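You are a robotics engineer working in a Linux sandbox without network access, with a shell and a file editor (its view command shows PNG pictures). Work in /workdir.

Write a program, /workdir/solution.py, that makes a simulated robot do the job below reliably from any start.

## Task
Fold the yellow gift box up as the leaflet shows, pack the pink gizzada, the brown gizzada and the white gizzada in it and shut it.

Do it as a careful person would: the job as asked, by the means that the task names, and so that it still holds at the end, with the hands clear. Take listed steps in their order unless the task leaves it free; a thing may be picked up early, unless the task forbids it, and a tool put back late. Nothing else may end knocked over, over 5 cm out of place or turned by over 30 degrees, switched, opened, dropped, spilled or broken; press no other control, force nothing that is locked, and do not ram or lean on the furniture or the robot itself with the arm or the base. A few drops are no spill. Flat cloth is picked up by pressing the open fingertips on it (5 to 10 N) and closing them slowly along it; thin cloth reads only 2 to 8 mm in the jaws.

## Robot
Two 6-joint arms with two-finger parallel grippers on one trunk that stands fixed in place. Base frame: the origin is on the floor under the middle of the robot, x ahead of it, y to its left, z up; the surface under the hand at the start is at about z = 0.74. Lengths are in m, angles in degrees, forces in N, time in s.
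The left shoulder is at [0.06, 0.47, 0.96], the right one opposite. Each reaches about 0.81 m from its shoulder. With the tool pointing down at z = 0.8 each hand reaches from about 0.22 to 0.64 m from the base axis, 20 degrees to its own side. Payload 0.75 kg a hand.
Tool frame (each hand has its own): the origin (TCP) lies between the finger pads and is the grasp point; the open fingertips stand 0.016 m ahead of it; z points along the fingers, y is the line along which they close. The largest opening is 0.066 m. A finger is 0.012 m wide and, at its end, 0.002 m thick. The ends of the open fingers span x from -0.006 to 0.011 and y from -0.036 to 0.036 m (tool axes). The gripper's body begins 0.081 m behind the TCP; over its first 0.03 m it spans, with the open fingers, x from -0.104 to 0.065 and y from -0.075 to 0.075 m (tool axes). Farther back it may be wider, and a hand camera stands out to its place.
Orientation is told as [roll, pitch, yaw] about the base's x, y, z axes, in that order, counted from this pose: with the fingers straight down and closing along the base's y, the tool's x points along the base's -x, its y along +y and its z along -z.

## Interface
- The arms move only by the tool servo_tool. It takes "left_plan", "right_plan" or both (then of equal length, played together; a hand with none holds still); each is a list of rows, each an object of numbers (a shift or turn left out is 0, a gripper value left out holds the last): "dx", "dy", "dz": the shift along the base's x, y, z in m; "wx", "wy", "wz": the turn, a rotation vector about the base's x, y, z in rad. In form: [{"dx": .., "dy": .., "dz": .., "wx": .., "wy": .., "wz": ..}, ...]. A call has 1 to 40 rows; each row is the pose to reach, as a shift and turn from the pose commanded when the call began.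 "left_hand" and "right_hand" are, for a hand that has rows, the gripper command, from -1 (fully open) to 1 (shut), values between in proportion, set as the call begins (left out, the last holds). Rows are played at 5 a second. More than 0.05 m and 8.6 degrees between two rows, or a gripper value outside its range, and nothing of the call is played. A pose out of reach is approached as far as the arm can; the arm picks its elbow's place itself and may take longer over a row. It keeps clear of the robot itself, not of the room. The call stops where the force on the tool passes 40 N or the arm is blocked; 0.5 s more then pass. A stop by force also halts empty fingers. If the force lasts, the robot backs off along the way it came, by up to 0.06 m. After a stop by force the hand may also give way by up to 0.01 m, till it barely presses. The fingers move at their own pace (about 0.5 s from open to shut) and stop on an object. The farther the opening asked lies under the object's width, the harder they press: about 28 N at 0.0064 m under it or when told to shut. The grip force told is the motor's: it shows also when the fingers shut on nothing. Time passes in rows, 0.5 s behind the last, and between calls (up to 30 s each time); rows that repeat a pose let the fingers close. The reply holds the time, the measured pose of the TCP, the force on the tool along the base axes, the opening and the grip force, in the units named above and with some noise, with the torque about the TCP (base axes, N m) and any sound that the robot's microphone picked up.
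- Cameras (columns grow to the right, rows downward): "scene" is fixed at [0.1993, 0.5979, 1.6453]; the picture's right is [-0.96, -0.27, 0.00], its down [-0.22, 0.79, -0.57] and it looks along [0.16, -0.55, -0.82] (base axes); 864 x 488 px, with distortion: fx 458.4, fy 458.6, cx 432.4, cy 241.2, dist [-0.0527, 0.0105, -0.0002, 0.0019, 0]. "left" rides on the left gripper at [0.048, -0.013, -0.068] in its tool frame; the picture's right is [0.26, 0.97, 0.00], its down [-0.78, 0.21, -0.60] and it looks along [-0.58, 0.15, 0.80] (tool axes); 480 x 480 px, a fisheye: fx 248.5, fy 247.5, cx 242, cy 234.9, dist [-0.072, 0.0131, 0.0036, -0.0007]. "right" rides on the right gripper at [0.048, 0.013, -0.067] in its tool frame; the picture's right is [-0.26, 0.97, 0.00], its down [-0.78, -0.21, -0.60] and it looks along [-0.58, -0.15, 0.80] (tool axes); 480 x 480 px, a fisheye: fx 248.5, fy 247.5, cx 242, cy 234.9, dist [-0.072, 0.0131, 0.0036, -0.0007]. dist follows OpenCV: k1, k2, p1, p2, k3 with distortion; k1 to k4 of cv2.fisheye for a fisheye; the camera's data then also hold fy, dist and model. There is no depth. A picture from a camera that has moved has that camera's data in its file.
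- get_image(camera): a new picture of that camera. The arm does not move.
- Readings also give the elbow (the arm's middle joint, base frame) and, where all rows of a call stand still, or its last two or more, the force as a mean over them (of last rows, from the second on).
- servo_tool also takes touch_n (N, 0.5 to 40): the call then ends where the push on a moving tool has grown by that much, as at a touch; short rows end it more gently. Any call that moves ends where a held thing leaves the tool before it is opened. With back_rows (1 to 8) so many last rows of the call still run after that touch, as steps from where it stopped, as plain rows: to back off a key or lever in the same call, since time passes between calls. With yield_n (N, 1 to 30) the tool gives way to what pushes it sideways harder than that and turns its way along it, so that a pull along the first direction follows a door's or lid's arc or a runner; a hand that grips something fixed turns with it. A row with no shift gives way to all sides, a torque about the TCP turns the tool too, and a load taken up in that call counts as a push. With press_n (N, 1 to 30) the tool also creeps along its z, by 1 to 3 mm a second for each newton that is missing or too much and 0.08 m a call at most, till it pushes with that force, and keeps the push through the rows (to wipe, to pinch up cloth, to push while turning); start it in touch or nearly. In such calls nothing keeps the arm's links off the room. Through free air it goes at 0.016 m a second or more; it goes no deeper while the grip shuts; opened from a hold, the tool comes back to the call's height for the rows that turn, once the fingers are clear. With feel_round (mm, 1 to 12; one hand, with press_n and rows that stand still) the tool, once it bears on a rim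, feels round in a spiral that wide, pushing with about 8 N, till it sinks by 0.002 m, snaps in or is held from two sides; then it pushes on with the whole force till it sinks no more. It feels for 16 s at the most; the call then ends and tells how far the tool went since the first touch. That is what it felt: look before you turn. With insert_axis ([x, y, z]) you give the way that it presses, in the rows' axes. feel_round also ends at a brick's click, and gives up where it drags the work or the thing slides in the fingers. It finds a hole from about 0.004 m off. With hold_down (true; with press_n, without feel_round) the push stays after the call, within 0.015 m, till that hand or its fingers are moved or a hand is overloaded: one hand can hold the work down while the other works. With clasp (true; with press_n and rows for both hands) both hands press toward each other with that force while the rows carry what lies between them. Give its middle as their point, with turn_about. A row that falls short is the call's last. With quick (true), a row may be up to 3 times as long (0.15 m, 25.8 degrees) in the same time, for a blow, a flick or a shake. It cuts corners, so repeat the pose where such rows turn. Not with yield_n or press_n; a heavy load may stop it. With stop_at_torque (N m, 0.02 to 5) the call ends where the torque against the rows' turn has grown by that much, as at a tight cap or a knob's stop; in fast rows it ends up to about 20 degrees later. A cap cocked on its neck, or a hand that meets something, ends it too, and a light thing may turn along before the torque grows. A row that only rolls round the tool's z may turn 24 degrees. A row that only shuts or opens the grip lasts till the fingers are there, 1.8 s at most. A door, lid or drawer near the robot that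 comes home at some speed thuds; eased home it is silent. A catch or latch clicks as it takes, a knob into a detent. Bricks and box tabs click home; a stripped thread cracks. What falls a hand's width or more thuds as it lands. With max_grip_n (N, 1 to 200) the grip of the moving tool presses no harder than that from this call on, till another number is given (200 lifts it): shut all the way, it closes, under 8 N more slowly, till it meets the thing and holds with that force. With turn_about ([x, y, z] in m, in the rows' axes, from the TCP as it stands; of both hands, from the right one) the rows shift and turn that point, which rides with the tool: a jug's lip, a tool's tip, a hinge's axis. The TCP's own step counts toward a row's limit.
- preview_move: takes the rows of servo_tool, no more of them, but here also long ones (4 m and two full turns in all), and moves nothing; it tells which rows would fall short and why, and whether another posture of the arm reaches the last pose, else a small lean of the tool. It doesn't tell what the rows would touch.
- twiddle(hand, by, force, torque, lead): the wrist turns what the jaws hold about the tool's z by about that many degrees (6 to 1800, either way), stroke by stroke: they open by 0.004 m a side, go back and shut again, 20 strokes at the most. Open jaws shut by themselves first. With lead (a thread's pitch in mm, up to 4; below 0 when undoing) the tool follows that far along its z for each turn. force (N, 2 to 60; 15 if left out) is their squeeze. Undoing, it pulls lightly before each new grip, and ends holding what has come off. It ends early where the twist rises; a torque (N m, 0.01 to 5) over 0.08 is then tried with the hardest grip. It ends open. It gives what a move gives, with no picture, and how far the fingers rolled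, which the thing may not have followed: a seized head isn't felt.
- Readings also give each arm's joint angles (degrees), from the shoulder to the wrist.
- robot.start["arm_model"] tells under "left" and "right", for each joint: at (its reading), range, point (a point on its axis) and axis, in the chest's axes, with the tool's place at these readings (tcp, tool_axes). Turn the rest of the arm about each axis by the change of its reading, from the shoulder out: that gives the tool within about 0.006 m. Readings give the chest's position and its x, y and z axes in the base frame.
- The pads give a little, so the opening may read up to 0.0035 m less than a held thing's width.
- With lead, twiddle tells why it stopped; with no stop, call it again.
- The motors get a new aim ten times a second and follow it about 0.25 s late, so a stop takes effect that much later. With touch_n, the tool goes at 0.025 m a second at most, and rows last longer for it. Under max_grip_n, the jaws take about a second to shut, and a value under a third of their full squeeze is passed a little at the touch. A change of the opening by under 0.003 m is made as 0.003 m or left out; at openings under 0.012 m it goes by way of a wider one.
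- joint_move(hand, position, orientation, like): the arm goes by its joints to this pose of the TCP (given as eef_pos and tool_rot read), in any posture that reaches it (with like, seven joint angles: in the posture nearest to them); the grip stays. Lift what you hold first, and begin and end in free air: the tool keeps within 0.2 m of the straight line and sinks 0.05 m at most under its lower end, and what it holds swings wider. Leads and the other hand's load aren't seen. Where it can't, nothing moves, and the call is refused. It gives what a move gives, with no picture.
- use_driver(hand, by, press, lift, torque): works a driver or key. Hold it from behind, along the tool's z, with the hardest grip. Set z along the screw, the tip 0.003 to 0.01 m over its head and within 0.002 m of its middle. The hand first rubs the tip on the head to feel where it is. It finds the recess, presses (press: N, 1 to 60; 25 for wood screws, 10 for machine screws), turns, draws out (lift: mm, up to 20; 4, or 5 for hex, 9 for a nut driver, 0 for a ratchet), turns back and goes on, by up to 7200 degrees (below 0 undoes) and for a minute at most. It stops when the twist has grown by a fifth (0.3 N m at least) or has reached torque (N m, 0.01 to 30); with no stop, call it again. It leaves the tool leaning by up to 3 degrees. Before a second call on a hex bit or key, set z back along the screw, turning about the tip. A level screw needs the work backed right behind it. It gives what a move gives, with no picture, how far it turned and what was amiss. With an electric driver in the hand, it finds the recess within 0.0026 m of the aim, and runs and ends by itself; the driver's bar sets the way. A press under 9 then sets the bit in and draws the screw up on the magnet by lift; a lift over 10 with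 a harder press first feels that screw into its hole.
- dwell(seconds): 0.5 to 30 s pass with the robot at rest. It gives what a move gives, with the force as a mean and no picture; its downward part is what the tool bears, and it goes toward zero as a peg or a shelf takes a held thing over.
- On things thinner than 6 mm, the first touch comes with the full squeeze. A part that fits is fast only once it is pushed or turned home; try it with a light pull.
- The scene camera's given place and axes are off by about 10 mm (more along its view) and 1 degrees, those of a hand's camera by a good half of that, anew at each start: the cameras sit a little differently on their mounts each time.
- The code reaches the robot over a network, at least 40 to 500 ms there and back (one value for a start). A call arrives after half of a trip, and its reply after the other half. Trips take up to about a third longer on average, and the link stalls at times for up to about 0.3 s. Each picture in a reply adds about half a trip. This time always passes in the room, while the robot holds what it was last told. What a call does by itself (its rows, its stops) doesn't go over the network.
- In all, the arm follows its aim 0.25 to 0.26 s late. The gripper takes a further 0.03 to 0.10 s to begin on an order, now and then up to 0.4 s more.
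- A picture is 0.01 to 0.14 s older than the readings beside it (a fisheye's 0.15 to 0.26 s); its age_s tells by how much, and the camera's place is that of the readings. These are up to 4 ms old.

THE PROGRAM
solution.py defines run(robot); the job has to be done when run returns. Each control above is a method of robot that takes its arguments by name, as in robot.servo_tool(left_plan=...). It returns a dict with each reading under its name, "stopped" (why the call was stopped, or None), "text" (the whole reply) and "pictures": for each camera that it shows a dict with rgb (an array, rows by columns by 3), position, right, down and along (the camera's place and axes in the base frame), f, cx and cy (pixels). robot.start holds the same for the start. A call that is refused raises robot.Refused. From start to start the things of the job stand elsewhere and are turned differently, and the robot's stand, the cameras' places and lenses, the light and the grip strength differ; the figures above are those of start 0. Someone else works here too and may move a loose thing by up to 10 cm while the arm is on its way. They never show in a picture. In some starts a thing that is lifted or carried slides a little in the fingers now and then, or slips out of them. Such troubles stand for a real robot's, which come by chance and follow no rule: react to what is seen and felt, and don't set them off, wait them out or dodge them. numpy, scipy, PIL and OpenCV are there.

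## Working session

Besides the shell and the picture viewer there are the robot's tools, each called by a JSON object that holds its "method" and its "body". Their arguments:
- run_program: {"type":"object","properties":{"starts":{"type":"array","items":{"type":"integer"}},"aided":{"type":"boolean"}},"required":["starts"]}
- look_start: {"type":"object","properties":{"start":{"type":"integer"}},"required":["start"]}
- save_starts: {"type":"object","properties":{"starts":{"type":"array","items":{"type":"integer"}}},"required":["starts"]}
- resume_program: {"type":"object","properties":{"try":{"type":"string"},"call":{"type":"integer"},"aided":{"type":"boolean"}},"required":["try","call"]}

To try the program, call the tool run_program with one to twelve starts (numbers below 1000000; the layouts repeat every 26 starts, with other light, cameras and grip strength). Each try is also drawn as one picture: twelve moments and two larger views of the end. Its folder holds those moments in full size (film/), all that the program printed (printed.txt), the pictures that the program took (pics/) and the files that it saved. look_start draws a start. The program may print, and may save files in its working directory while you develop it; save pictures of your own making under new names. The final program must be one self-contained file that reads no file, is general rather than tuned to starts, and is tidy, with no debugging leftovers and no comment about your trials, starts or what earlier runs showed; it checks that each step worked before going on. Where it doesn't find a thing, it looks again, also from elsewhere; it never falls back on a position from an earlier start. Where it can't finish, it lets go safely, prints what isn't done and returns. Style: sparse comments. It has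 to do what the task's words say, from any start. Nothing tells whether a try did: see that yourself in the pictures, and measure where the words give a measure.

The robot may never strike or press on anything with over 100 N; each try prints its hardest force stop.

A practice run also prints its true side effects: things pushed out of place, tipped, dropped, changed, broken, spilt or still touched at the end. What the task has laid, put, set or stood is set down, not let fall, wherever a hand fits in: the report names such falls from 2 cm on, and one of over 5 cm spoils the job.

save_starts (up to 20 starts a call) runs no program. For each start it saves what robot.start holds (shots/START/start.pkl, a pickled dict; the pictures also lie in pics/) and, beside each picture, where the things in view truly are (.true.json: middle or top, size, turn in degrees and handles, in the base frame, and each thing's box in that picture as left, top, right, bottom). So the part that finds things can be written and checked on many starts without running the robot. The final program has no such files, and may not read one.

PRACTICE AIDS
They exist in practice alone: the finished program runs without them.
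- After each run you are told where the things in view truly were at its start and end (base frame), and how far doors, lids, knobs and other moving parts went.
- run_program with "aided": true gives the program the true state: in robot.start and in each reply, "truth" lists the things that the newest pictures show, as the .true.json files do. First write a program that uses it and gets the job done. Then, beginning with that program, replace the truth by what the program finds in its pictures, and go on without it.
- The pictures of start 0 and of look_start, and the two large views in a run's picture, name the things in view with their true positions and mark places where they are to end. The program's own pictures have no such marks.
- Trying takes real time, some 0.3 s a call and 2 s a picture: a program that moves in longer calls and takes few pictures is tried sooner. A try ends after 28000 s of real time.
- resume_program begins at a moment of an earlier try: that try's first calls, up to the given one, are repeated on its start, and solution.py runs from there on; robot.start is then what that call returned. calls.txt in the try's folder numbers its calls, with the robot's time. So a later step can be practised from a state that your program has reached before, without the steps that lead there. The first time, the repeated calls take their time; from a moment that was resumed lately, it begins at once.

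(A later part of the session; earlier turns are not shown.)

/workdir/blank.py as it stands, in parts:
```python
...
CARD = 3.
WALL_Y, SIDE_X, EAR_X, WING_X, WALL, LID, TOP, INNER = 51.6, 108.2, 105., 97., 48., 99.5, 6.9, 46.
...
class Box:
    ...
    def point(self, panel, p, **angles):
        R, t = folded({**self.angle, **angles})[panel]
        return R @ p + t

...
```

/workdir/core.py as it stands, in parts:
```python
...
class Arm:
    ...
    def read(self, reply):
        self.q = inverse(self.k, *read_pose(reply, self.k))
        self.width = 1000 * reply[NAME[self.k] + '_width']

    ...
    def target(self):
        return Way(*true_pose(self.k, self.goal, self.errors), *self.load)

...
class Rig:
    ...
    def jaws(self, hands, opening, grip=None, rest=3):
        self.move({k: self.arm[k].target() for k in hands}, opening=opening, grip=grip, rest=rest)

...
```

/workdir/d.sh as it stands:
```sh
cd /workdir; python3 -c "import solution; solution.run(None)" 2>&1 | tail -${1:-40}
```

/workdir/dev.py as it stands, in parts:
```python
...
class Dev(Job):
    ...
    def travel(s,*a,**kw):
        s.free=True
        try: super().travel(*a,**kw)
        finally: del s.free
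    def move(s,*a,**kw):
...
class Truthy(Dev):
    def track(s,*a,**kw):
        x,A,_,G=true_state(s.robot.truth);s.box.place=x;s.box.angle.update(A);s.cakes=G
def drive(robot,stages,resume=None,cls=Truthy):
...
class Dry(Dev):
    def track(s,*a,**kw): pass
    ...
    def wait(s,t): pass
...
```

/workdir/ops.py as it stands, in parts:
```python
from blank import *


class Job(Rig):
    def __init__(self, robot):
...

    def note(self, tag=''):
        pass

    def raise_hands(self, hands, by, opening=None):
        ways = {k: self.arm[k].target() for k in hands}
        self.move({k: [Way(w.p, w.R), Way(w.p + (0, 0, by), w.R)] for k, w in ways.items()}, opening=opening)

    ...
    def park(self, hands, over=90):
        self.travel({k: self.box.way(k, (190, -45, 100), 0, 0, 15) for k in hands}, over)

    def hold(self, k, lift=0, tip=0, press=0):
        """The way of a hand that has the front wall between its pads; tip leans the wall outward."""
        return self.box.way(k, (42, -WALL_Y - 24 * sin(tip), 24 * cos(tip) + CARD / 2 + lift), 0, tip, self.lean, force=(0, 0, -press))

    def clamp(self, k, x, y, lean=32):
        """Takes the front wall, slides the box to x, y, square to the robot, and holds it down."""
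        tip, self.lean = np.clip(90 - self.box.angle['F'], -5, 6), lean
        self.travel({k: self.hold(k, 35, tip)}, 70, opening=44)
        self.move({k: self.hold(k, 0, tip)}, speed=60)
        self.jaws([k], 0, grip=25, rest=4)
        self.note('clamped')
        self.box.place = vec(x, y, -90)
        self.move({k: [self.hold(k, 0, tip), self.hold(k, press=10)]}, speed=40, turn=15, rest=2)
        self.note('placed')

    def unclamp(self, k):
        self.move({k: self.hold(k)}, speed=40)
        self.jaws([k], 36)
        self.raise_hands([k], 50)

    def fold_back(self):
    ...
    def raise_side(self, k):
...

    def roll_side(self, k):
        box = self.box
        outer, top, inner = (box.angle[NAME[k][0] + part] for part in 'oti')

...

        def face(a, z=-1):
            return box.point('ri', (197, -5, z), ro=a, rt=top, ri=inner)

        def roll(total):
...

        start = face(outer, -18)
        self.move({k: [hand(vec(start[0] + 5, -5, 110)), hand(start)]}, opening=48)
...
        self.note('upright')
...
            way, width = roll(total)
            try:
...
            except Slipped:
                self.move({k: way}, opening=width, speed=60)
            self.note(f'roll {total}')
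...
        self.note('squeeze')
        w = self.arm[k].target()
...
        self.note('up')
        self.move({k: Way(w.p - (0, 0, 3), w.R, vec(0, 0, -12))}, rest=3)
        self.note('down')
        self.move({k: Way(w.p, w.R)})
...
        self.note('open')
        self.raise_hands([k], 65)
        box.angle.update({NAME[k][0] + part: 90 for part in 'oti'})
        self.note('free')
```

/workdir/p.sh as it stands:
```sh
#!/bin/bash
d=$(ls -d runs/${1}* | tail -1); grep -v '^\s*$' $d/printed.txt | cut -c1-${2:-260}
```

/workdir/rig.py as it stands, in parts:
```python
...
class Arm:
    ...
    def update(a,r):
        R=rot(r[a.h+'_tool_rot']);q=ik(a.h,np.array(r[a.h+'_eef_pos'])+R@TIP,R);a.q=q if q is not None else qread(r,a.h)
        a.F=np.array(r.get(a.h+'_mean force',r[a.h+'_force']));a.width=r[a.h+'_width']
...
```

```bash
cd /workdir && ./p.sh 043 | grep -v "~"
```

```text
33 hoisted | l [-37 -55  51] e[-1  0  0] w2 g33 | r [163 164  41] e[-1  1  1] w66 g0 | box d[-0.1 -1. ] -0.4 tilt 5 F=78 lfe=-39 rfe=-39
34 under | r [101 164  29] e[ 3  1 -1] w66 g1 | box d[-1.2 -0.5] 0.6 tilt 4 
39 pinned | l [6 5 5] e[ 0 -1  1] w0 g26 | box d[0.4 0.6] 0.7 B=4 F=92 L=2 rw=7
41 grip | r [115 162  27] e[ 3  2 -2] w2 g30 | box d[0.8 1.1] 1.1 rw=38
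42 up | r [123  51 108] e[ 7  0 -4] w2 g30 | box d[0.9 1.3] 1.1 B=88 L=5 rw=8
43 unpinned | l [-193  -30   90] e[ 1  0 -1] w0 g26 | box d[0.8 0.7] 1.2 
44 over | r [119 -29  72] e[ 3  4 -1] w2 g30 | box d[-4.6 -5.1] 1.8 B=136 L=8 lbe=-1 rbe=-1 rw=-6
47 pushed | l [ 4 22 24] e[-2  6  2] w0 g26 | r [119 -35  65] e[3 6 1] w2 g30 | box d[-4.7 -5.1] 1.8 B=144 L=3 lbe=-15 rbe=-15 rw=-9
   short 1.8 [  0.   0. -14.]
   short 0.9 [  0.   0. -18.]
   short 0.2 [  0.   0. -19.]
49 down | l [ 4 21 22] e[-2  5  0] w0 g26 | box d[-4.9 -5.5] 1.6 B=147 L=0 lbe=-24 rbe=-24
50 dwell | box d[-5.1 -5.9] 1.5 B=150 L=-3 lbe=-34 rbe=-34 rw=-11
56 free | l [-187  -45   99] e[-3  0 -3] w0 g26 | r [184 -44 102] e[0 1 1] w30 g0 | box d[-10.  -4.] 0.0 B=84 L=2 lbe=-16 rbe=-16 rw=2
== done j.fold_back(),j.track() call 56 t 131.0
59 clamped | l [-37 -52  28] e[ 0 -1  0] w2 g33 | box d[-0.4 -0.3] 0.1 
60 placed | l [-38 -53  28] e[-1 -2 -1] w2 g33 | box d[-1.1 -1.3] -0.1 F=90
63 swept | r [137 -63  26] e[2 0 0] w0 g26 | box d[-1.8 -1.3] -0.1 rfe=-4
64 round | r [ 85 -48  26] e[2 1 0] w50 g1 | box d[-2.  -1.2] -0.0 rfe=128
65 pinched | r [ 82 -49  26] e[-1  1  0] w5 g20 | box d[-3.2 -0.4] 0.5 rfe=172
66 open | r [ 82 -49  26] e[-1  1  0] w56 g0 | box d[-3.3 -0.5] 0.5 rfe=129
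67 free | r [179 -50  27] e[-1  0  1] w56 g0 | box d[-3.1 -0.7] 0.3 rfe=98
69 swept | r [136  66  28] e[1 2 2] w0 g18 | box d[-3.1 -0.8] 0.3 rbe=-4
70 round | r [84 48 25] e[ 1 -1 -1] w50 g0 | box d[-2.7 -1.5] -0.2 rbe=128
71 pinched | r [82 49 26] e[-1  0  0] w5 g20 | box d[-2.8 -1.9] -0.3 B=88 L=0 rbe=172
72 open | r [82 49 26] e[-1  0  0] w56 g0 | box d[-2.8 -1.9] -0.3 rbe=130
73 free | r [181  50  25] e[ 1  0 -1] w56 g0 | box d[-2.9 -2. ] -0.3 rbe=99
== done j.clamp(LEFT,395,-10),j.fold_ears(RIGHT),j.unclamp(LEFT),j.park([LEFT]),j.track() call 78 t 180.6
81 clamped | l [-182  -45  101] e[ 0 -1  0] w36 g0 | r [ 36 -53  28] e[-1 -1  0] w2 g34 | box d[ 0.3 -0.9] -0.4 
82 placed | r [ 35 -54  28] e[-2 -2  0] w2 g33 | box d[-0.9 -3.2] -0.3 
85 swept | l [-135  -64   26] e[0 0 0] w0 g26 | box d[-0.9 -3.2] -0.3 F=91 lfe=-1
86 round | l [-85 -48  27] e[-2  2  1] w50 g0 | box d[-0.9 -3. ] -0.3 lfe=129
87 pinched | l [-83 -49  27] e[0 1 1] w5 g20 | box d[ 0.1 -1.4] -1.1 lfe=172
88 open | l [-83 -48  27] e[0 1 1] w56 g0 | box d[ 0.1 -1.3] -1.1 lfe=131
89 free | l [-180  -50   24] e[ 0 -1 -2] w56 g0 | box d[ 0.1 -1.3] -1.1 lfe=98
91 swept | l [-138   66   25] e[-3  3 -1] w0 g25 | box d[ 0.1 -1.3] -1.1 lbe=-2
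92 round | l [-83  49  26] e[0 0 0] w50 g0 | box d[ 0.  -1.1] -1.0 B=84 lbe=131
93 pinched | l [-82  51  27] e[1 1 1] w5 g20 | box d[ 0.1 -1.2] -1.0 B=89 lbe=172
94 open | l [-82  51  27] e[1 1 1] w56 g0 | box d[ 0.1 -1.1] -1.0 lbe=133
95 free | l [-180   49   25] e[ 0 -1 -1] w56 g0 | box d[ 0.1 -1.1] -1.0 lbe=98
== done j.clamp(RIGHT,395,-10),j.fold_ears(LEFT),j.track() call 96 t 223.4
98 hoisted | l [-200   -6   22] e[ 0 -1 -1] w66 g0 | r [ 37 -53  49] e[0 0 0] w2 g33 | box d[ 0.3 -2.1] 0.1 tilt 11 B=87 F=76
99 under | l [-173   -5   13] e[2 0 1] w66 g1 | box d[ 0.9 -2.3] 0.0 tilt 11 
100 lowered | l [-168   -4   23] e[4 1 3] w66 g1 | r [ 39 -51  28] e[2 1 0] w2 g33 | box d[ 3.  -0.6] -0.1 F=91 li=5 lo=8 lt=6
101 lift 22 | l [-161   -5   45] e[3 0 1] w66 g1 | box d[ 3.1 -0.4] -0.1 tilt 1 li=9 lo=16 lt=10
102 lift 45 | l [-138   -5   75] e[ 2  0 -1] w66 g1 | box d[ 3.  -0.5] -0.1 lo=38
103 lift 90 | l [-71  -5 101] e[1 0 1] w66 g0 | box d[ 2.8 -0.4] 0.1 li=7 lo=87 lt=8
104 over | l [-47  -4  88] e[0 1 2] w66 g1 | box d[ 2.8 -0.3] 0.0 li=13 lo=91 lt=35
105 free | l [-160   -6  109] e[-1 -1 -1] w66 g0 | box d[ 2.9 -0.2] 0.0 li=1 lo=45 lt=14
== done j.raise_side(LEFT),j.track() call 105 t 242.1
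106 behind | l [-204   -7   55] e[-2 -2 -1] w48 g0 | box d[-0.   0.1] 0.0 
107 upright | l [-125   -3   83] e[-3  2  0] w48 g0 | box d[-0.2  0.2] -0.0 li=3 lo=88 lt=18
108 roll 140 | l [-107   -3   73] e[-3  2  0] w48 g0 | box d[-0.1  0.2] -0.0 li=11 lo=91 lt=35
109 roll 160 | l [-96  -3  61] e[-1  2  2] w48 g0 | box d[-0.1  0.2] -0.0 lt=53
110 roll 180 | l [-91  -3  51] e[-1  2  2] w43 g0 | box d[-0.1  0.2] -0.0 lt=72
111 roll 200 | l [-90  -1  43] e[0 4 3] w40 g0 | box d[-0.1  0.2] -0.0 lt=91
112 roll 215 | l [-91  -1  40] e[1 4 6] w37 g0 | box d[-0.1  0.2] 0.0 lbe=97 li=16 lt=97
113 roll 226 | l [-92  -1  34] e[1 4 5] w35 g1 | box d[-0.1  0.2] -0.0 lbe=96 li=26
114 roll 236 | l [-94  -1  28] e[1 4 5] w30 g1 | box d[-0.2  0.2] -0.0 li=39 lt=98
115 roll 245 | l [-97   0  24] e[1 5 4] w26 g1 | box d[-0.2  0.3] -0.0 lbe=94 lfe=96 li=51
116 roll 254 | l [-99   0  23] e[1 5 5] w21 g6 | box d[-0.2  0.3] -0.0 li=58
117 roll 262 | l [-100    0   23] e[2 5 6] w19 g17 | box d[-0.2  0.3] -0.1 lbe=90 lfe=89 li=65 lo=89 lt=95
118 roll 270 | l [-101    0   23] e[3 5 7] w17 g30 | box d[-0.3  0.3] -0.0 li=75 lt=88
119 squeeze | l [-101    0   23] e[3 5 7] w17 g30 | box d[-0.2  0.3] -0.0 
120 down | l [-101    0   22] e[ 4  5 10] w17 g30 | box d[-0.3  0.4] -0.0 li=76 ro=1
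122 open | l [-103   -1   23] e[1 4 7] w36 g0 | box d[-0.8  0. ] 0.1 li=74 lo=88 lt=80
123 free | l [-105   -3   80] e[ 0  2 -1] w36 g0 | box d[-0.9  0.1] 0.1 lbe=88 li=44 lo=52 lt=56
== done j.roll_side(LEFT),j.track() call 123 t 266.9
127  | l [-184  -45  101] e[ 0  0 -1] w36 g0 | r [184 -46 103] e[ 0 -1  2] w36 g0 | box d[ 0.8 -1.4] 0.4 B=87 F=91 lbe=88 lfe=89 li=44 lo=52 lt=56 lw=1 rfe=98 ro=1 rw=2
== done j.unclamp(RIGHT),j.park(NAME),j.note() call 127 t 274.6
```

```bash
cd /workdir && python3 - <<'E'
s=open('ops.py').read()
b=s.index("    def roll_side(self, k):")
new='''    def roll_side(self, k):
        box = self.box
        outer, top, inner = (box.angle[NAME[k][0] + part] for part in 'oti')

        def hand(p, tilt=15, width=48, force=ZERO):
            return box.way(k, p, 90, tilt, -9, -width / 2, force, corner=False)

        def face(a, z=-1):
            return box.point('ri', (197, -5, z), ro=a, rt=top, ri=inner)

        def roll(total):
            rt = np.interp(total, (90, 140, 200, 245, 270), (0, 36, 90, 90, 72))
            p = box.point('ri', (np.interp(total, (205, 240), (197, 203)), -5, -1), ro=90, rt=rt, ri=total - 90 - rt)
            tilt = np.interp(total, (140, 160, 185, 215, 240), (15, 22, 20, 0, -15))
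            width = min((110 - p[0]) * cos(tilt) - ((51 if tilt < 0 else p[2]) - p[2]) * sin(tilt), 48) if total > 170 else 48
            return hand(p, tilt, width, 4.5 * vec(-max(sin(total), 0), 0, cos(total))), width

        start = face(outer, -18)
        self.move({k: [hand(vec(start[0] + 5, -5, 110)), hand(start)]}, opening=48)
        self.move({k: [hand(face(a)) for a in np.linspace(outer, 90, 4)] + [roll(a)[0] for a in (140, 160, 170)]}, speed=50)
        self.note('upright')
        for total in (185, 200, 215, 226, 236, 245, 252, 260, 270):
            way, width = roll(total)
            try:
                self.move({k: way}, opening=width, speed=60, grip=200)
            except Slipped:
                self.move({k: way}, opening=width, speed=60)
            self.note(f'roll {total}')
        self.jaws([k], 0)
        self.note('squeeze')
        w = self.arm[k].target()
        self.move({k: Way(w.p + (0, 0, 3), w.R, vec(0, 0, 4))}, rest=3)
        self.note('up')
        self.move({k: Way(w.p - (0, 0, 3), w.R, vec(0, 0, -12))}, rest=3)
        self.note('down')
        self.move({k: Way(w.p, w.R)})
        self.jaws([k], 44)
        self.note('open')
        self.raise_hands([k], 65)
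        box.angle.update({NAME[k][0] + part: 90 for part in 'oti'})
        self.note('free')
'''
open('ops.py','w').write(s[:b]+new)
E
cat > solution.py <<'E'
import sys; sys.path.insert(0,'/workdir')
from dev import *
def run(robot): drive(robot,['j.roll_side(LEFT),j.track()','j.park([LEFT]),j.unclamp(RIGHT),j.park(NAME),j.track(),j.note()'],resume=('043_start22',105))
E
./d.sh 30
```

```text
== dry j.roll_side(LEFT),j.track() 122
   ~ 123 R.f-/F=-1 R.f+/F=-0
== dry j.park([LEFT]),j.unclamp(RIGHT),j.park(NAME),j.track(),j.note() 127
```

{"method": "resume_program", "body": {"try": "runs/043_start22", "call": 105, "aided": true}}

```text
start 22: the program ran to its end; ended at 279 s after 24 calls; force stops 0; side effects: none; picture: runs/044_start22/film.png
truly, at the start (base frame, m): yellow gift box middle [0.337, -0.035, 0.741], turned -88.0 degrees; pink gizzada middle [0.285, 0.345, 0.749], turned -114.0 degrees; yellow gift box inside top [0.341, -0.035, 0.743], turned -88.0 degrees; brown gizzada middle [0.434, 0.212, 0.749], turned -131.0 degrees; white gizzada middle [0.42, -0.29, 0.749], turned 139.0 degrees; yellow gift box right outer wall middle [0.341, -0.167, 0.741], turned to -0.0 degrees (shut 90.0, open 0.0); yellow gift box right front ear middle [0.267, -0.165, 0.741], turned to -0.0 degrees (shut 90.0, open 0.0); yellow gift box right wall top middle [0.342, -0.195, 0.741], turned to 0.0 degrees (shut 90.0, open 0.0); yellow gift box left inner wall middle [0.33, 0.151, 0.741], turned to 0.0 degrees (shut 90.0, open 0.0); yellow gift box right inner wall middle [0.343, -0.221, 0.741], turned to 0.0 degrees (shut 90.0, open 0.0); yellow gift box left wall top middle [0.331, 0.125, 0.741], turned to 0.0 degrees (shut 90.0,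 open 0.0); yellow gift box right back ear middle [0.415, -0.159, 0.741], turned to 0.0 degrees (shut 90.0, open 0.0); yellow gift box front wall middle [0.261, -0.038, 0.741], turned to 0.0 degrees (shut 90.0, open 0.0); yellow gift box left back ear middle [0.406, 0.095, 0.741], turned to 0.0 degrees (shut 90.0, open 0.0); yellow gift box left outer wall middle [0.332, 0.098, 0.741], turned to -0.0 degrees (shut 90.0, open 0.0); yellow gift box back wall middle [0.412, -0.032, 0.741], turned to -0.0 degrees (shut 90.0, open 0.0)
truly, at the end (base frame, m): yellow gift box middle [0.394, -0.012, 0.741], turned -91.0 degrees; pink gizzada middle [0.285, 0.345, 0.749], turned -114.0 degrees; yellow gift box inside top [0.398, -0.012, 0.743], turned -91.0 degrees; brown gizzada middle [0.452, 0.222, 0.749], turned -113.0 degrees; white gizzada middle [0.42, -0.29, 0.749], turned 139.0 degrees; yellow gift box left wall top middle [0.395, 0.125, 0.783], turned to 54.5 degrees (shut 90.0, open 0.0); yellow gift box left inner wall middle [0.395, 0.101, 0.789], turned to 65.6 degrees (shut 90.0, open 0.0); yellow gift box left outer wall middle [0.395, 0.111, 0.761], turned to 52.1 degrees (shut 90.0, open 0.0); yellow gift box right inner wall middle [0.392, -0.198, 0.743], turned to 0.0 degrees (shut 90.0, open 0.0); yellow gift box left front ear middle [0.366, 0.094, 0.764], turned to 89.0 degrees (shut 90.0, open 0.0); yellow gift box right wall top middle [0.392, -0.172, 0.742], turned to 0.1 degrees (shut 90.0, open 0.0); yellow gift box right lid wing middle [0.449, -0.127, 0.841], turned to 2.4 degrees (shut 90.0, open 0.0); yellow gift box right front ear middle [0.364, -0.113, 0.764], turned to 98.4 degrees (shut 90.0, open 0.0); yellow gift box left lid wing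 middle [0.452, 0.102, 0.84], turned to 1.1 degrees (shut 90.0, open 0.0); yellow gift box right outer wall middle [0.393, -0.144, 0.742], turned to 1.0 degrees (shut 90.0, open 0.0); yellow gift box left back ear middle [0.426, 0.093, 0.765], turned to 88.0 degrees (shut 90.0, open 0.0)
truly, parts that move: yellow gift box right outer wall turns from 90 (shut) to 0 (open) degrees: -0 at the start, -0 to 1.4 on the way, 1 at the end; yellow gift box right front ear turns from 90 (shut) to 0 (open) degrees: -0 at the start, -39.4 to 172 on the way, 98.4 at the end; yellow gift box right wall top turns from 90 (shut) to 0 (open) degrees: 0 at the start, 0 to 0.2 on the way, 0.1 at the end; yellow gift box left inner wall turns from 90 (shut) to 0 (open) degrees: 0 at the start, 0 to 116.4 on the way, 65.6 at the end; yellow gift box right inner wall turns from 90 (shut) to 0 (open) degrees: 0 at the start, 0 to 0 on the way, 0 at the end; yellow gift box left wall top turns from 90 (shut) to 0 (open) degrees: 0 at the start, 0 to 98.6 on the way, 54.5 at the end; yellow gift box right back ear turns from 90 (shut) to 0 (open) degrees: 0 at the start, -34.2 to 172 on the way, 98.5 at the end; yellow gift box front wall turns from 90 (shut) to 0 (open) degrees: 0 at the start, 0 to 92.4 on the way, 90.7 at the end
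```

```bash
cd /workdir && ./p.sh 044 | grep -v "~"
```

```text
107 upright | l [-95  -7  49] e[-3 -2 -3] w48 g0 | r [ 36 -50  28] e[ 2  1 -1] w2 g32 | box d[-0.1  0.1] 0.0 B=87 F=92 lbe=98 lfe=98 li=12 lo=91 lt=72 rbe=98 rfe=98
108 roll 185 | l [-91  -7  40] e[-5 -2 -4] w40 g0 | box d[-0.1  0.2] 0.0 lt=91
109 roll 200 | l [-91  -6  35] e[-2 -1 -2] w40 g0 | box d[-0.1  0.2] -0.0 lbe=97 li=17 lt=97
110 roll 215 | l [-91  -5  31] e[-1  0  0] w40 g0 | box d[-0.1  0.2] -0.0 li=27
111 roll 226 | l [-92  -5  27] e[1 0 0] w40 g0 | box d[-0.2  0.3] -0.0 lbe=95 li=35
112 roll 236 | l [-95  -5  24] e[1 0 1] w40 g0 | box d[-0.2  0.2] -0.0 li=43
113 roll 245 | l [-97  -5  21] e[3 0 2] w37 g0 | box d[-0.2  0.3] -0.0 lfe=96 li=50
114 roll 252 | l [-99  -5  18] e[3 0 1] w31 g1 | box d[-0.2  0.3] 0.0 lbe=94 li=57
  !! stopped in row 1 (left hand): the held thing left the tool; the commanded pose is now the measured one []
116 roll 260 | l [-104   -4   17] e[1 1 1] w28 g1 | r [ 35 -50  28] e[0 0 0] w2 g33 | box d[-1.   0.6] -0.1 lbe=89 lfe=89 li=82 lo=89 lt=83
  !! stopped in row 1 (left hand): the held thing left the tool; the commanded pose is now the measured one []
118 roll 270 | l [-106   -5   16] e[3 0 2] w20 g3 | r [ 35 -50  28] e[0 0 0] w2 g33 | box d[-1.   0.1] 0.2 li=100 lt=72
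119 squeeze | l [-107   -4   16] e[2 1 2] w13 g33 | box d[-0.2  0.9] -0.3 li=112 lo=90 lt=68
120 up | l [-107   -2   22] e[2 3 4] w12 g31 | box d[-0.9  2. ] -0.4 tilt 1 li=116 lt=63 ro=1
121 down | l [-106   -2   16] e[3 3 4] w13 g33 | box d[0.6 2. ] -0.4 li=113 lt=66
123 open | l [-108   -2   18] e[1 3 3] w44 g0 | box d[0.1 2. ] -0.3 li=95 lo=88 lt=68
124 free | l [-112   -4   76] e[-3  1 -4] w44 g0 | box d[-1.4  0.5] 0.5 lbe=88 li=66 lo=52 lt=54
== done j.roll_side(LEFT),j.track() call 124 t 269.3
129  | l [-186  -46   99] e[-1 -1 -3] w44 g0 | r [184 -44 101] e[ 0  1 -1] w36 g0 | box d[0. 0.] 0.0 B=87 F=91 lbe=88 lfe=89 li=66 lo=52 lt=54 lw=1 rfe=98 ro=1 rw=2
== done j.park([LEFT]),j.unclamp(RIGHT),j.park(NAME),j.track(),j.note() call 129 t 278.8
```

```bash
cd /workdir && python3 - <<'E'
s=open('ops.py').read()
a=s.index("        self.jaws([k], 0)\n        self.note('squeeze')");b=s.index("        self.jaws([k], 44)")
s=s[:a]+'''        self.jaws([k], 0, grip=9, rest=5)
        self.note('squeeze')
        def pinch(z, tilt, press=0):
            return box.way(k, (105, -5, z), 90, tilt, -9, force=(0, 0, -press), corner=False)
        self.move({k: pinch(17, -3)}, rest=2, turn=15)
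        self.note('level')
        for z, f in ((16, 10), (13, 18), (10, 24), (7, 28)):
            self.move({k: pinch(z, -3, f)}, rest=3)
            self.note('down')
            if self.clicks: break
        self.move({k: pinch(12, -3)})
'''+s[b:]
open('ops.py','w').write(s)
E
./d.sh 30
```

```text
== dry j.roll_side(LEFT),j.track() 125
   ~ 126 R.f-/F=-1 R.f+/F=-0
== dry j.park([LEFT]),j.unclamp(RIGHT),j.park(NAME),j.track(),j.note() 130
```

{"method": "resume_program", "body": {"try": "runs/043_start22", "call": 105, "aided": true}}

```text
start 22: the program ran to its end; ended at 278 s after 24 calls; force stops 0; side effects: none; picture: runs/045_start22/film.png
truly, at the start (base frame, m): yellow gift box middle [0.337, -0.035, 0.741], turned -88.0 degrees; pink gizzada middle [0.285, 0.345, 0.749], turned -114.0 degrees; yellow gift box inside top [0.341, -0.035, 0.743], turned -88.0 degrees; brown gizzada middle [0.434, 0.212, 0.749], turned -131.0 degrees; white gizzada middle [0.42, -0.29, 0.749], turned 139.0 degrees; yellow gift box right outer wall middle [0.341, -0.167, 0.741], turned to -0.0 degrees (shut 90.0, open 0.0); yellow gift box right front ear middle [0.267, -0.165, 0.741], turned to -0.0 degrees (shut 90.0, open 0.0); yellow gift box right wall top middle [0.342, -0.195, 0.741], turned to 0.0 degrees (shut 90.0, open 0.0); yellow gift box left inner wall middle [0.33, 0.151, 0.741], turned to 0.0 degrees (shut 90.0, open 0.0); yellow gift box right inner wall middle [0.343, -0.221, 0.741], turned to 0.0 degrees (shut 90.0, open 0.0); yellow gift box left wall top middle [0.331, 0.125, 0.741], turned to 0.0 degrees (shut 90.0, open 0.0); yellow gift box right back ear middle [0.415, -0.159, 0.741], turned to 0.0 degrees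 (shut 90.0, open 0.0); yellow gift box front wall middle [0.261, -0.038, 0.741], turned to 0.0 degrees (shut 90.0, open 0.0); yellow gift box left back ear middle [0.406, 0.095, 0.741], turned to 0.0 degrees (shut 90.0, open 0.0); yellow gift box left outer wall middle [0.332, 0.098, 0.741], turned to -0.0 degrees (shut 90.0, open 0.0); yellow gift box back wall middle [0.412, -0.032, 0.741], turned to -0.0 degrees (shut 90.0, open 0.0)
truly, at the end (base frame, m): yellow gift box middle [0.393, -0.013, 0.741], turned -90.0 degrees; pink gizzada middle [0.285, 0.345, 0.749], turned -114.0 degrees; yellow gift box inside top [0.397, -0.013, 0.743], turned -90.0 degrees; brown gizzada middle [0.452, 0.222, 0.749], turned -113.0 degrees; white gizzada middle [0.42, -0.29, 0.749], turned 139.0 degrees; yellow gift box left wall top middle [0.393, 0.092, 0.79], turned to 80.1 degrees (shut 90.0, open 0.0); yellow gift box right inner wall middle [0.391, -0.199, 0.743], turned to 0.0 degrees (shut 90.0, open 0.0); yellow gift box right lid wing middle [0.445, -0.127, 0.841], turned to 2.4 degrees (shut 90.0, open 0.0); yellow gift box left lid wing middle [0.447, 0.101, 0.841], turned to 1.1 degrees (shut 90.0, open 0.0); yellow gift box right wall top middle [0.391, -0.173, 0.742], turned to 0.1 degrees (shut 90.0, open 0.0); yellow gift box right front ear middle [0.363, -0.114, 0.764], turned to 98.4 degrees (shut 90.0, open 0.0); yellow gift box left outer wall middle [0.393, 0.096, 0.766], turned to 89.5 degrees (shut 90.0, open 0.0); yellow gift box left inner wall middle [0.393, 0.089, 0.767], turned to 99.0 degrees (shut 90.0, open 0.0); yellow gift box right outer wall middle [0.392, -0.145, 0.742], turned to 1.0 degrees (shut 90.0, open 0.0); yellow gift box left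 back ear middle [0.423, 0.092, 0.765], turned to 89.6 degrees (shut 90.0, open 0.0); yellow gift box right back ear middle [0.422, -0.115, 0.765], turned to 98.5 degrees (shut 90.0, open 0.0)
truly, parts that move: yellow gift box right outer wall turns from 90 (shut) to 0 (open) degrees: -0 at the start, -0 to 1 on the way, 1 at the end; yellow gift box right front ear turns from 90 (shut) to 0 (open) degrees: -0 at the start, -0 to 98.4 on the way, 98.4 at the end; yellow gift box right wall top turns from 90 (shut) to 0 (open) degrees: 0 at the start, 0 to 0.1 on the way, 0.1 at the end; yellow gift box left inner wall turns from 90 (shut) to 0 (open) degrees: 0 at the start, 0 to 106.1 on the way, 99 at the end; yellow gift box right inner wall turns from 90 (shut) to 0 (open) degrees: 0 at the start, 0 to 0 on the way, 0 at the end; yellow gift box left wall top turns from 90 (shut) to 0 (open) degrees: 0 at the start, 0 to 98.6 on the way, 80.1 at the end; yellow gift box right back ear turns from 90 (shut) to 0 (open) degrees: 0 at the start, 0 to 98.5 on the way, 98.5 at the end; yellow gift box front wall turns from 90 (shut) to 0 (open) degrees: 0 at the start, 0 to 91.5 on the way, 90.7 at the end
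```

```bash
cd /workdir && ./p.sh 045 | grep -v "~" | tail -18
```

```text
110 roll 215 | l [-91  -5  31] e[-1  0 -1] w40 g0 | box d[-0.1  0.2] -0.0 li=27
111 roll 226 | l [-92  -6  27] e[ 1 -1  0] w40 g1 | box d[-0.1  0.3] -0.0 lbe=95 li=35
112 roll 236 | l [-95  -5  23] e[2 0 1] w40 g0 | box d[-0.2  0.2] -0.0 li=43
113 roll 245 | l [-97  -5  21] e[3 0 2] w34 g1 | box d[-0.2  0.3] -0.0 lfe=96 li=52
114 roll 252 | l [-99  -5  19] e[3 0 1] w31 g1 | box d[-0.2  0.3] 0.0 lbe=94 li=58
  !! stopped in row 1 (left hand): the held thing left the tool; the commanded pose is now the measured one []
116 roll 260 | l [-101   -5   19] e[4 0 3] w26 g6 | r [ 35 -50  28] e[0 0 0] w2 g32 | box d[-0.4  0.4] -0.0 li=76 lt=86
  !! stopped in row 1 (left hand): the held thing left the tool; the commanded pose is now the measured one []
118 roll 270 | l [-106   -5   17] e[3 0 3] w21 g1 | r [ 36 -50  28] e[0 0 0] w2 g33 | box d[-0.5  0.4] 0.1 lbe=89 lfe=89 li=99 lo=89 lt=73
119 squeeze | l [-108   -6   15] e[ 1 -1  1] w15 g6 | box d[-0.7  0.2] 0.2 li=106 lo=90
120 level | l [-106   -6   15] e[-1 -1 -2] w9 g7 | box d[-1.4 -0.4] 0.5 li=103 lt=77
  !! None ['heard: click']
121 down | l [-106   -7   13] e[-1 -2 -3] w9 g7 | box d[-1.5 -0.6] 0.5 B=88 li=100 lt=80
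123 open | l [-107   -6   10] e[-2 -1 -2] w44 g0 | box d[-1.4 -0.4] 0.5 li=99
124 free | l [-106   -5   73] e[-1  0 -4] w44 g0 | box d[-1.4 -0.4] 0.5 
== done j.roll_side(LEFT),j.track() call 124 t 268.9
129  | l [-187  -44   99] e[-1  0 -2] w44 g0 | r [184 -44 101] e[ 1  1 -1] w36 g0 | box d[0. 0.] 0.0 B=89 F=91 lbe=90 lfe=89 li=99 lo=90 lt=80 lw=1 rfe=98 ro=1 rw=2
== done j.park([LEFT]),j.unclamp(RIGHT),j.park(NAME),j.track(),j.note() call 129 t 278.1
```

```bash
cd /workdir && python3 - <<'E'
s=open('ops.py').read()
s=s.replace("(42, -WALL_Y - 24 * sin(tip)","(self.along, -WALL_Y - 24 * sin(tip)")
s=s.replace("def clamp(self, k, x, y, lean=32):","def clamp(self, k, x, y, lean=32, along=42):")
s=s.replace("tip, self.lean = np.clip(90 - self.box.angle['F'], -5, 6), lean","tip, self.lean, self.along = np.clip(90 - self.box.angle['F'], -5, 6), lean, along")
s=s.replace("    def note(self, tag=''):\n        pass\n","    along = 42\n\n    def note(self, tag=''):\n        pass\n")
s+='''
    def fold_tuck(self):
        box = self.box
        hinge = box.point('L', (0, WALL_Y + WALL + LID, CARD / 2))

        def way(u, v, width=0, force=0):
            a = np.degrees(np.arctan2(max(v, 0), u))
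            return box.way(RIGHT, hinge + (-35, -v, u), 0, 0, 20, width / 2, force * vec(0, -cos(a), -sin(a)), corner=False)

        def steady(x, force=ZERO):
            return box.way(LEFT, vec(x, hinge[1], hinge[2] - 27 + (x - 80) * .27), 0, 0, 75, force=force, corner=False)
        self.travel({LEFT: steady(165)}, 0, opening=44)
        self.move({LEFT: steady(80)}, speed=80)
        self.jaws([LEFT], 0, grip=200, rest=4)
        self.move({LEFT: steady(80, vec(0, 0, -12))})
        self.note('steadied')
        self.travel({RIGHT: way(60, -24)}, 215, opening=0)
        self.move({RIGHT: [way(28, -24), way(28, -12)]}, speed=60)
        self.note('behind')
        for u, v in SWEEP:
            w = way(u, v, 50, 9)
            self.move({RIGHT: w, LEFT: steady(80, vec(0, 12 * u / np.hypot(u, v), -10))}, opening={RIGHT: 50}, speed=35)
            self.note('sweep')
        self.move({LEFT: steady(80)}, opening=30, rest=2)
        self.move({LEFT: steady(165)}, speed=80)
        self.note('alone')
        self.move({RIGHT: way(-24, 27, 50)}, opening=0, grip=200, rest=3)
        self.note('pinched')
        self.wait(8)
        self.note('dwell')
        self.jaws([RIGHT], 60)
        self.note('open')
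        self.move({RIGHT: way(65, 2)}, speed=60)
        box.angle['T'] = 100
        self.park(NAME, 0)
        self.note('free')

    def fold_wing(self, k):
        box = self.box

        def way(u, v, width=0, force=0):
            a = np.degrees(np.arctan2(max(v, 0), u))
            p = box.point('L', (WING_X + u, WALL_Y + WALL + np.interp(a, (20, 90), (30, 40)), CARD / 2 + v))
            return box.way(k, p, 0, 0, 62, width / 2, force * vec(-sin(a), -cos(a), 0), corner=False)
        self.travel({k: way(75, -28)}, 0, opening=0)
        self.move({k: [way(20, -28), way(20, -12)]}, speed=70)
        self.note('behind')
        for u, v in SWEEP:
            self.move({k: way(.8 * u, .9 * v, 46, 5)}, opening=46, speed=45)
            self.note('sweep')
        self.move({k: way(-22, 25, 46)}, opening=0, grip=20, rest=5)
        self.note('pinched')
        self.jaws([k], 56)
        self.note('open')
        self.move({k: way(80, 2)}, speed=80)
        box.angle[NAME[k][0] + 'w'] = 96
        self.park([k], 0)
        self.note('free')

    def shut(self, k):
        box = self.box

        def way(a, inward, up=0, press=0, tilt=0):
            p = box.point('L', (0, WALL_Y + WALL + LID - inward, -up), L=a)
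            return box.way(k, p, 0, tilt, 10, -15, (0, 0, -press))
        self.travel({k: way(0, -25, 4)}, 180, opening=30)
        self.move({k: [way(0, 0, 4), way(0, 14, 1, 8)]}, speed=30)
        self.note('astride')
        for a in (15, 30, 45, 55, 62, 68, 75, 82, 88):
            self.move({k: way(a, np.interp(a, (0, 45), (14, 24)), 0, np.interp(a, (0, 45), (8, 4)), np.interp(a, (45, 88), (0, -10)))}, speed=50)
            self.note(f'lid {a}')
        for f in (8, 15, 25):
            self.move({k: way(91, 24, 0, f, -10)}, rest=3)
            self.note('press')
        self.raise_hands([k], 80)
        self.note('free')
'''
s=s.replace("from blank import *\n","from blank import *\n\nSWEEP = (29, 13), (20, 25), (6, 31), (-10, 31), (-22, 27)\n",1)
open('ops.py','w').write(s)
E
cat > solution.py <<'E'
import sys; sys.path.insert(0,'/workdir')
from dev import *
def run(robot): drive(robot,['j.clamp(LEFT,395,-10),j.raise_side(RIGHT),j.track()','j.roll_side(RIGHT),j.track()','j.park([RIGHT]),j.unclamp(LEFT),j.park(NAME),j.track(),j.note()',
'j.fold_tuck(),j.track()','j.clamp(LEFT,395,-10,32,-45),j.track(),j.fold_wing(RIGHT),j.unclamp(LEFT),j.park([LEFT]),j.track()','j.clamp(RIGHT,395,-10,32,-45),j.track(),j.fold_wing(LEFT),j.unclamp(RIGHT),j.park([RIGHT]),j.track()','j.shut(RIGHT),j.park([RIGHT]),j.wait(3),j.note()'],resume=('045_start22',129))
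E
sed -i 's/        for z, f in ((16, 10), (13, 18), (10, 24), (7, 28)):/        clicks = self.clicks\n&/; s/if self.clicks: break/if self.clicks > clicks: break/' ops.py; ./d.sh 70
```

```text
   ~ 134 L.f+/F=-3 L.f-/F=-1 R.joint6=7
   ~ 135 R.joint6=7
== dry j.clamp(LEFT,395,-10),j.raise_side(RIGHT),j.track() 142
   ~ 146 R.cam/rw=8
   ~ 147 R.cam/rw=7
   ~ 148 R.cam/rw=8 R.cam/L=8
   ~ 149 R.cam/L=8 R.cam/rw=8
   ~ 151 R.cam/L=7 R.cam/rw=8
   ~ 152 R.cam/rw=7 R.cam/L=7
   ~ 153 R.cam/L=7 R.cam/rw=7
   ~ 155 R.cam/rw=7 R.cam/L=7
   ~ 156 R.cam/rw=7 R.cam/L=8
   ~ 157 R.cam/rw=7 R.cam/L=7
   ~ 158 R.cam/rw=7 R.cam/L=8
   ~ 159 R.cam/rw=7 R.cam/L=7
   ~ 160 R.cam/rw=6 R.cam/L=7
   ~ 161 R.cam/rw=7 R.cam/L=8
   ~ 162 R.cam/rw=8 R.cam/L=8
== dry j.roll_side(RIGHT),j.track() 162
   ~ 163 L.f+/F=-3 L.f-/F=-1
== dry j.park([RIGHT]),j.unclamp(LEFT),j.park(NAME),j.track(),j.note() 167
   ~ 172 L.f-/lw=-3 L.f-/L=-2 L.f+/lw=-1 L.f+/L=-1
   ~ 177 R.cam/T=7
   ~ 178 R.cam/T=2
   ~ 183 R.cam/T=4
   ~ 184 R.f-/T=4
== dry j.fold_tuck(),j.track() 184
   ~ 185 L.rail/T=-9
   ~ 186 L.rail/T=-12
   ~ 187 L.rail/T=-2
   ~ 188 L.rail/T=-3
   ~ 189 L.rail/T=-3 L.f+/F=-3 L.f-/F=-1
   ~ 190 L.rail/T=-3
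   ~ 199 L.rail/T=-3 L.f+/F=-3 L.f-/F=-1
   ~ 200 L.rail/T=-3
   ~ 202 L.rail/T=-11
== dry j.clamp(LEFT,395,-10,32,-45),j.track(),j.fold_wing(RIGHT),j.unclamp(LEFT),j.park([LEFT]),j.track() 203
   ~ 204 R.rail/T=-9
   ~ 205 R.rail/T=-12
   ~ 206 R.rail/T=-3
   ~ 208 R.rail/T=-3 R.f-/F=-3 R.f+/F=-1
   ~ 209 R.rail/T=-3
   ~ 218 R.rail/T=-3 R.f-/F=-3 R.f+/F=-1
   ~ 219 R.rail/T=-3
   ~ 221 R.rail/T=-11
== dry j.clamp(RIGHT,395,-10,32,-45),j.track(),j.fold_wing(LEFT),j.unclamp(RIGHT),j.park([RIGHT]),j.track() 222
   ~ 231 R.rail/T=5 R.rail/L=5
   ~ 232 R.rail/T=-3 R.rail/L=2
   ~ 233 R.rail/T=-9 R.rail/L=-1
   ~ 234 R.rail/T=-12 R.rail/L=-1
== dry j.shut(RIGHT),j.park([RIGHT]),j.wait(3),j.note() 238
```

```bash
cd /workdir && python3 - <<'E'
s=open('ops.py').read()
s=s.replace("(self.along, -WALL_Y - 24 * sin(tip), 24 * cos(tip) + CARD / 2 + lift)","(self.along, -WALL_Y - (14 + up) * sin(tip), (14 + up) * cos(tip) + CARD / 2 + lift)")
s=s.replace("def hold(self, k, lift=0, tip=0, press=0):","def hold(self, k, lift=0, tip=0, press=0, up=0):")
s=s.replace("""        self.travel({k: self.hold(k, 35, tip)}, 70, opening=44)
        self.move({k: self.hold(k, 0, tip)}, speed=60)
""","""        self.travel({k: self.hold(k, 0, 11, up=46)}, 70, opening=50)
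        self.move({k: [self.hold(k, 0, 11), self.hold(k, 0, tip)]}, speed=60)
""")
s=s.replace("""        self.jaws([k], 36)
        self.raise_hands([k], 50)
""","""        self.jaws([k], 50)
        self.move({k: [self.hold(k, 0, 11), self.hold(k, 0, 11, up=55)]})
""")
open('ops.py','w').write(s)
E
./d.sh 70 | grep -v "R.cam/[rL]"
```

```text
   ~ 134 L.f+/F=-3 L.f-/F=-1 R.joint6=7
   ~ 135 R.joint6=7
== dry j.clamp(LEFT,395,-10),j.raise_side(RIGHT),j.track() 142
== dry j.roll_side(RIGHT),j.track() 162
   ~ 163 L.f+/F=-3 L.f-/F=-1
== dry j.park([RIGHT]),j.unclamp(LEFT),j.park(NAME),j.track(),j.note() 167
   ~ 172 L.f-/lw=-3 L.f-/L=-2 L.f+/lw=-1 L.f+/L=-1
   ~ 177 R.cam/T=7
   ~ 178 R.cam/T=2
   ~ 183 R.cam/T=4
   ~ 184 R.f-/T=4
== dry j.fold_tuck(),j.track() 184
   ~ 186 L.rail/T=2
   ~ 187 L.rail/T=5
   ~ 188 L.rail/T=4
   ~ 189 L.f+/F=-3 L.f-/F=-1 L.rail/T=4
   ~ 190 L.rail/T=4
   ~ 199 L.f+/F=-3 L.f-/F=-1 L.rail/T=4
   ~ 200 L.rail/T=4
   ~ 202 L.rail/T=5
== dry j.clamp(LEFT,395,-10,32,-45),j.track(),j.fold_wing(RIGHT),j.unclamp(LEFT),j.park([LEFT]),j.track() 203
   ~ 205 R.rail/T=2
   ~ 206 R.rail/T=5
   ~ 207 R.rail/T=4
   ~ 208 R.f-/F=-3 R.f+/F=-1 R.rail/T=4
   ~ 209 R.rail/T=4
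   ~ 218 R.f-/F=-3 R.f+/F=-1 R.rail/T=4
   ~ 219 R.rail/T=4
   ~ 221 R.rail/T=5
== dry j.clamp(RIGHT,395,-10,32,-45),j.track(),j.fold_wing(LEFT),j.unclamp(RIGHT),j.park([RIGHT]),j.track() 222
   ~ 231 R.rail/T=5 R.rail/L=5
   ~ 232 R.rail/T=-3 R.rail/L=2
   ~ 233 R.rail/T=-9 R.rail/L=-1
   ~ 234 R.rail/T=-12 R.rail/L=-1
== dry j.shut(RIGHT),j.park([RIGHT]),j.wait(3),j.note() 238
```

{"method": "resume_program", "body": {"try": "runs/045_start22", "call": 129, "aided": true}}

```text
start 22: the program ran to its end; ended at 478 s after 111 calls; force stops 0; side effects: gift box lid is still touched; gift box flap is still touched; picture: runs/046_start22/film.png
truly, at the start (base frame, m): yellow gift box middle [0.337, -0.035, 0.741], turned -88.0 degrees; pink gizzada middle [0.285, 0.345, 0.749], turned -114.0 degrees; yellow gift box inside top [0.341, -0.035, 0.743], turned -88.0 degrees; brown gizzada middle [0.434, 0.212, 0.749], turned -131.0 degrees; white gizzada middle [0.42, -0.29, 0.749], turned 139.0 degrees; yellow gift box right outer wall middle [0.341, -0.167, 0.741], turned to -0.0 degrees (shut 90.0, open 0.0); yellow gift box right front ear middle [0.267, -0.165, 0.741], turned to -0.0 degrees (shut 90.0, open 0.0); yellow gift box right wall top middle [0.342, -0.195, 0.741], turned to 0.0 degrees (shut 90.0, open 0.0); yellow gift box left inner wall middle [0.33, 0.151, 0.741], turned to 0.0 degrees (shut 90.0, open 0.0); yellow gift box right inner wall middle [0.343, -0.221, 0.741], turned to 0.0 degrees (shut 90.0, open 0.0); yellow gift box left wall top middle [0.331, 0.125, 0.741], turned to 0.0 degrees (shut 90.0, open 0.0); yellow gift box right back ear middle [0.415, -0.159, 0.741], turned to 0.0 degrees (shut 90.0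, open 0.0); yellow gift box front wall middle [0.261, -0.038, 0.741], turned to 0.0 degrees (shut 90.0, open 0.0); yellow gift box left back ear middle [0.406, 0.095, 0.741], turned to 0.0 degrees (shut 90.0, open 0.0); yellow gift box left outer wall middle [0.332, 0.098, 0.741], turned to -0.0 degrees (shut 90.0, open 0.0); yellow gift box back wall middle [0.412, -0.032, 0.741], turned to -0.0 degrees (shut 90.0, open 0.0)
truly, at the end (base frame, m): yellow gift box middle [0.301, -0.192, 0.762], turned -92.0 degrees; pink gizzada middle [0.285, 0.345, 0.749], turned -114.0 degrees; yellow gift box inside top [0.305, -0.192, 0.763], turned -92.0 degrees; brown gizzada middle [0.452, 0.222, 0.749], turned -113.0 degrees; white gizzada middle [0.42, -0.29, 0.749], turned 139.0 degrees; yellow gift box lid middle [0.362, -0.204, 0.853], turned to -1.1 degrees (shut 90.0, open 0.0); yellow gift box tuck flap middle [0.349, -0.208, 0.895], turned to 117.9 degrees (shut 90.0, open 0.0); yellow gift box back wall middle [0.355, -0.196, 0.78], turned to 90.4 degrees (shut 90.0, open 0.0); yellow gift box left lid wing middle [0.349, -0.105, 0.867], turned to 82.9 degrees (shut 90.0, open 0.0); yellow gift box front wall middle [0.252, -0.193, 0.79], turned to 89.7 degrees (shut 90.0, open 0.0); yellow gift box left wall top middle [0.31, -0.093, 0.821], turned to 80.2 degrees (shut 90.0, open 0.0); yellow gift box right lid wing middle [0.354, -0.317, 0.842], turned to 13.8 degrees (shut 90.0, open 0.0); yellow gift box left back ear middle [0.336, -0.09, 0.792], turned to 89.4 degrees (shut 90.0, open 0.0); yellow gift box right wall top middle [0.302, -0.302, 0.798], turned to 82.9 degrees (shut 90.0, open 0.0); yellow gift box left inner wall middle [0.308, -0.094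, 0.798], turned to 98.9 degrees (shut 90.0, open 0.0); yellow gift box left outer wall middle [0.308, -0.087, 0.797], turned to 89.5 degrees (shut 90.0, open 0.0)
truly, parts that move: yellow gift box right outer wall turns from 90 (shut) to 0 (open) degrees: -0 at the start, -3.7 to 90.8 on the way, 89.4 at the end; yellow gift box right front ear turns from 90 (shut) to 0 (open) degrees: -0 at the start, -0 to 98.4 on the way, 89.4 at the end; yellow gift box right wall top turns from 90 (shut) to 0 (open) degrees: 0 at the start, 0 to 98.9 on the way, 82.9 at the end; yellow gift box left inner wall turns from 90 (shut) to 0 (open) degrees: 0 at the start, 0 to 106.1 on the way, 98.9 at the end; yellow gift box right inner wall turns from 90 (shut) to 0 (open) degrees: 0 at the start, 0 to 105.5 on the way, 96.2 at the end; yellow gift box left wall top turns from 90 (shut) to 0 (open) degrees: 0 at the start, 0 to 98.6 on the way, 80.2 at the end; yellow gift box right back ear turns from 90 (shut) to 0 (open) degrees: 0 at the start, 0 to 98.5 on the way, 89.4 at the end; yellow gift box front wall turns from 90 (shut) to 0 (open) degrees: 0 at the start, 0 to 91.6 on the way, 89.7 at the end
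```

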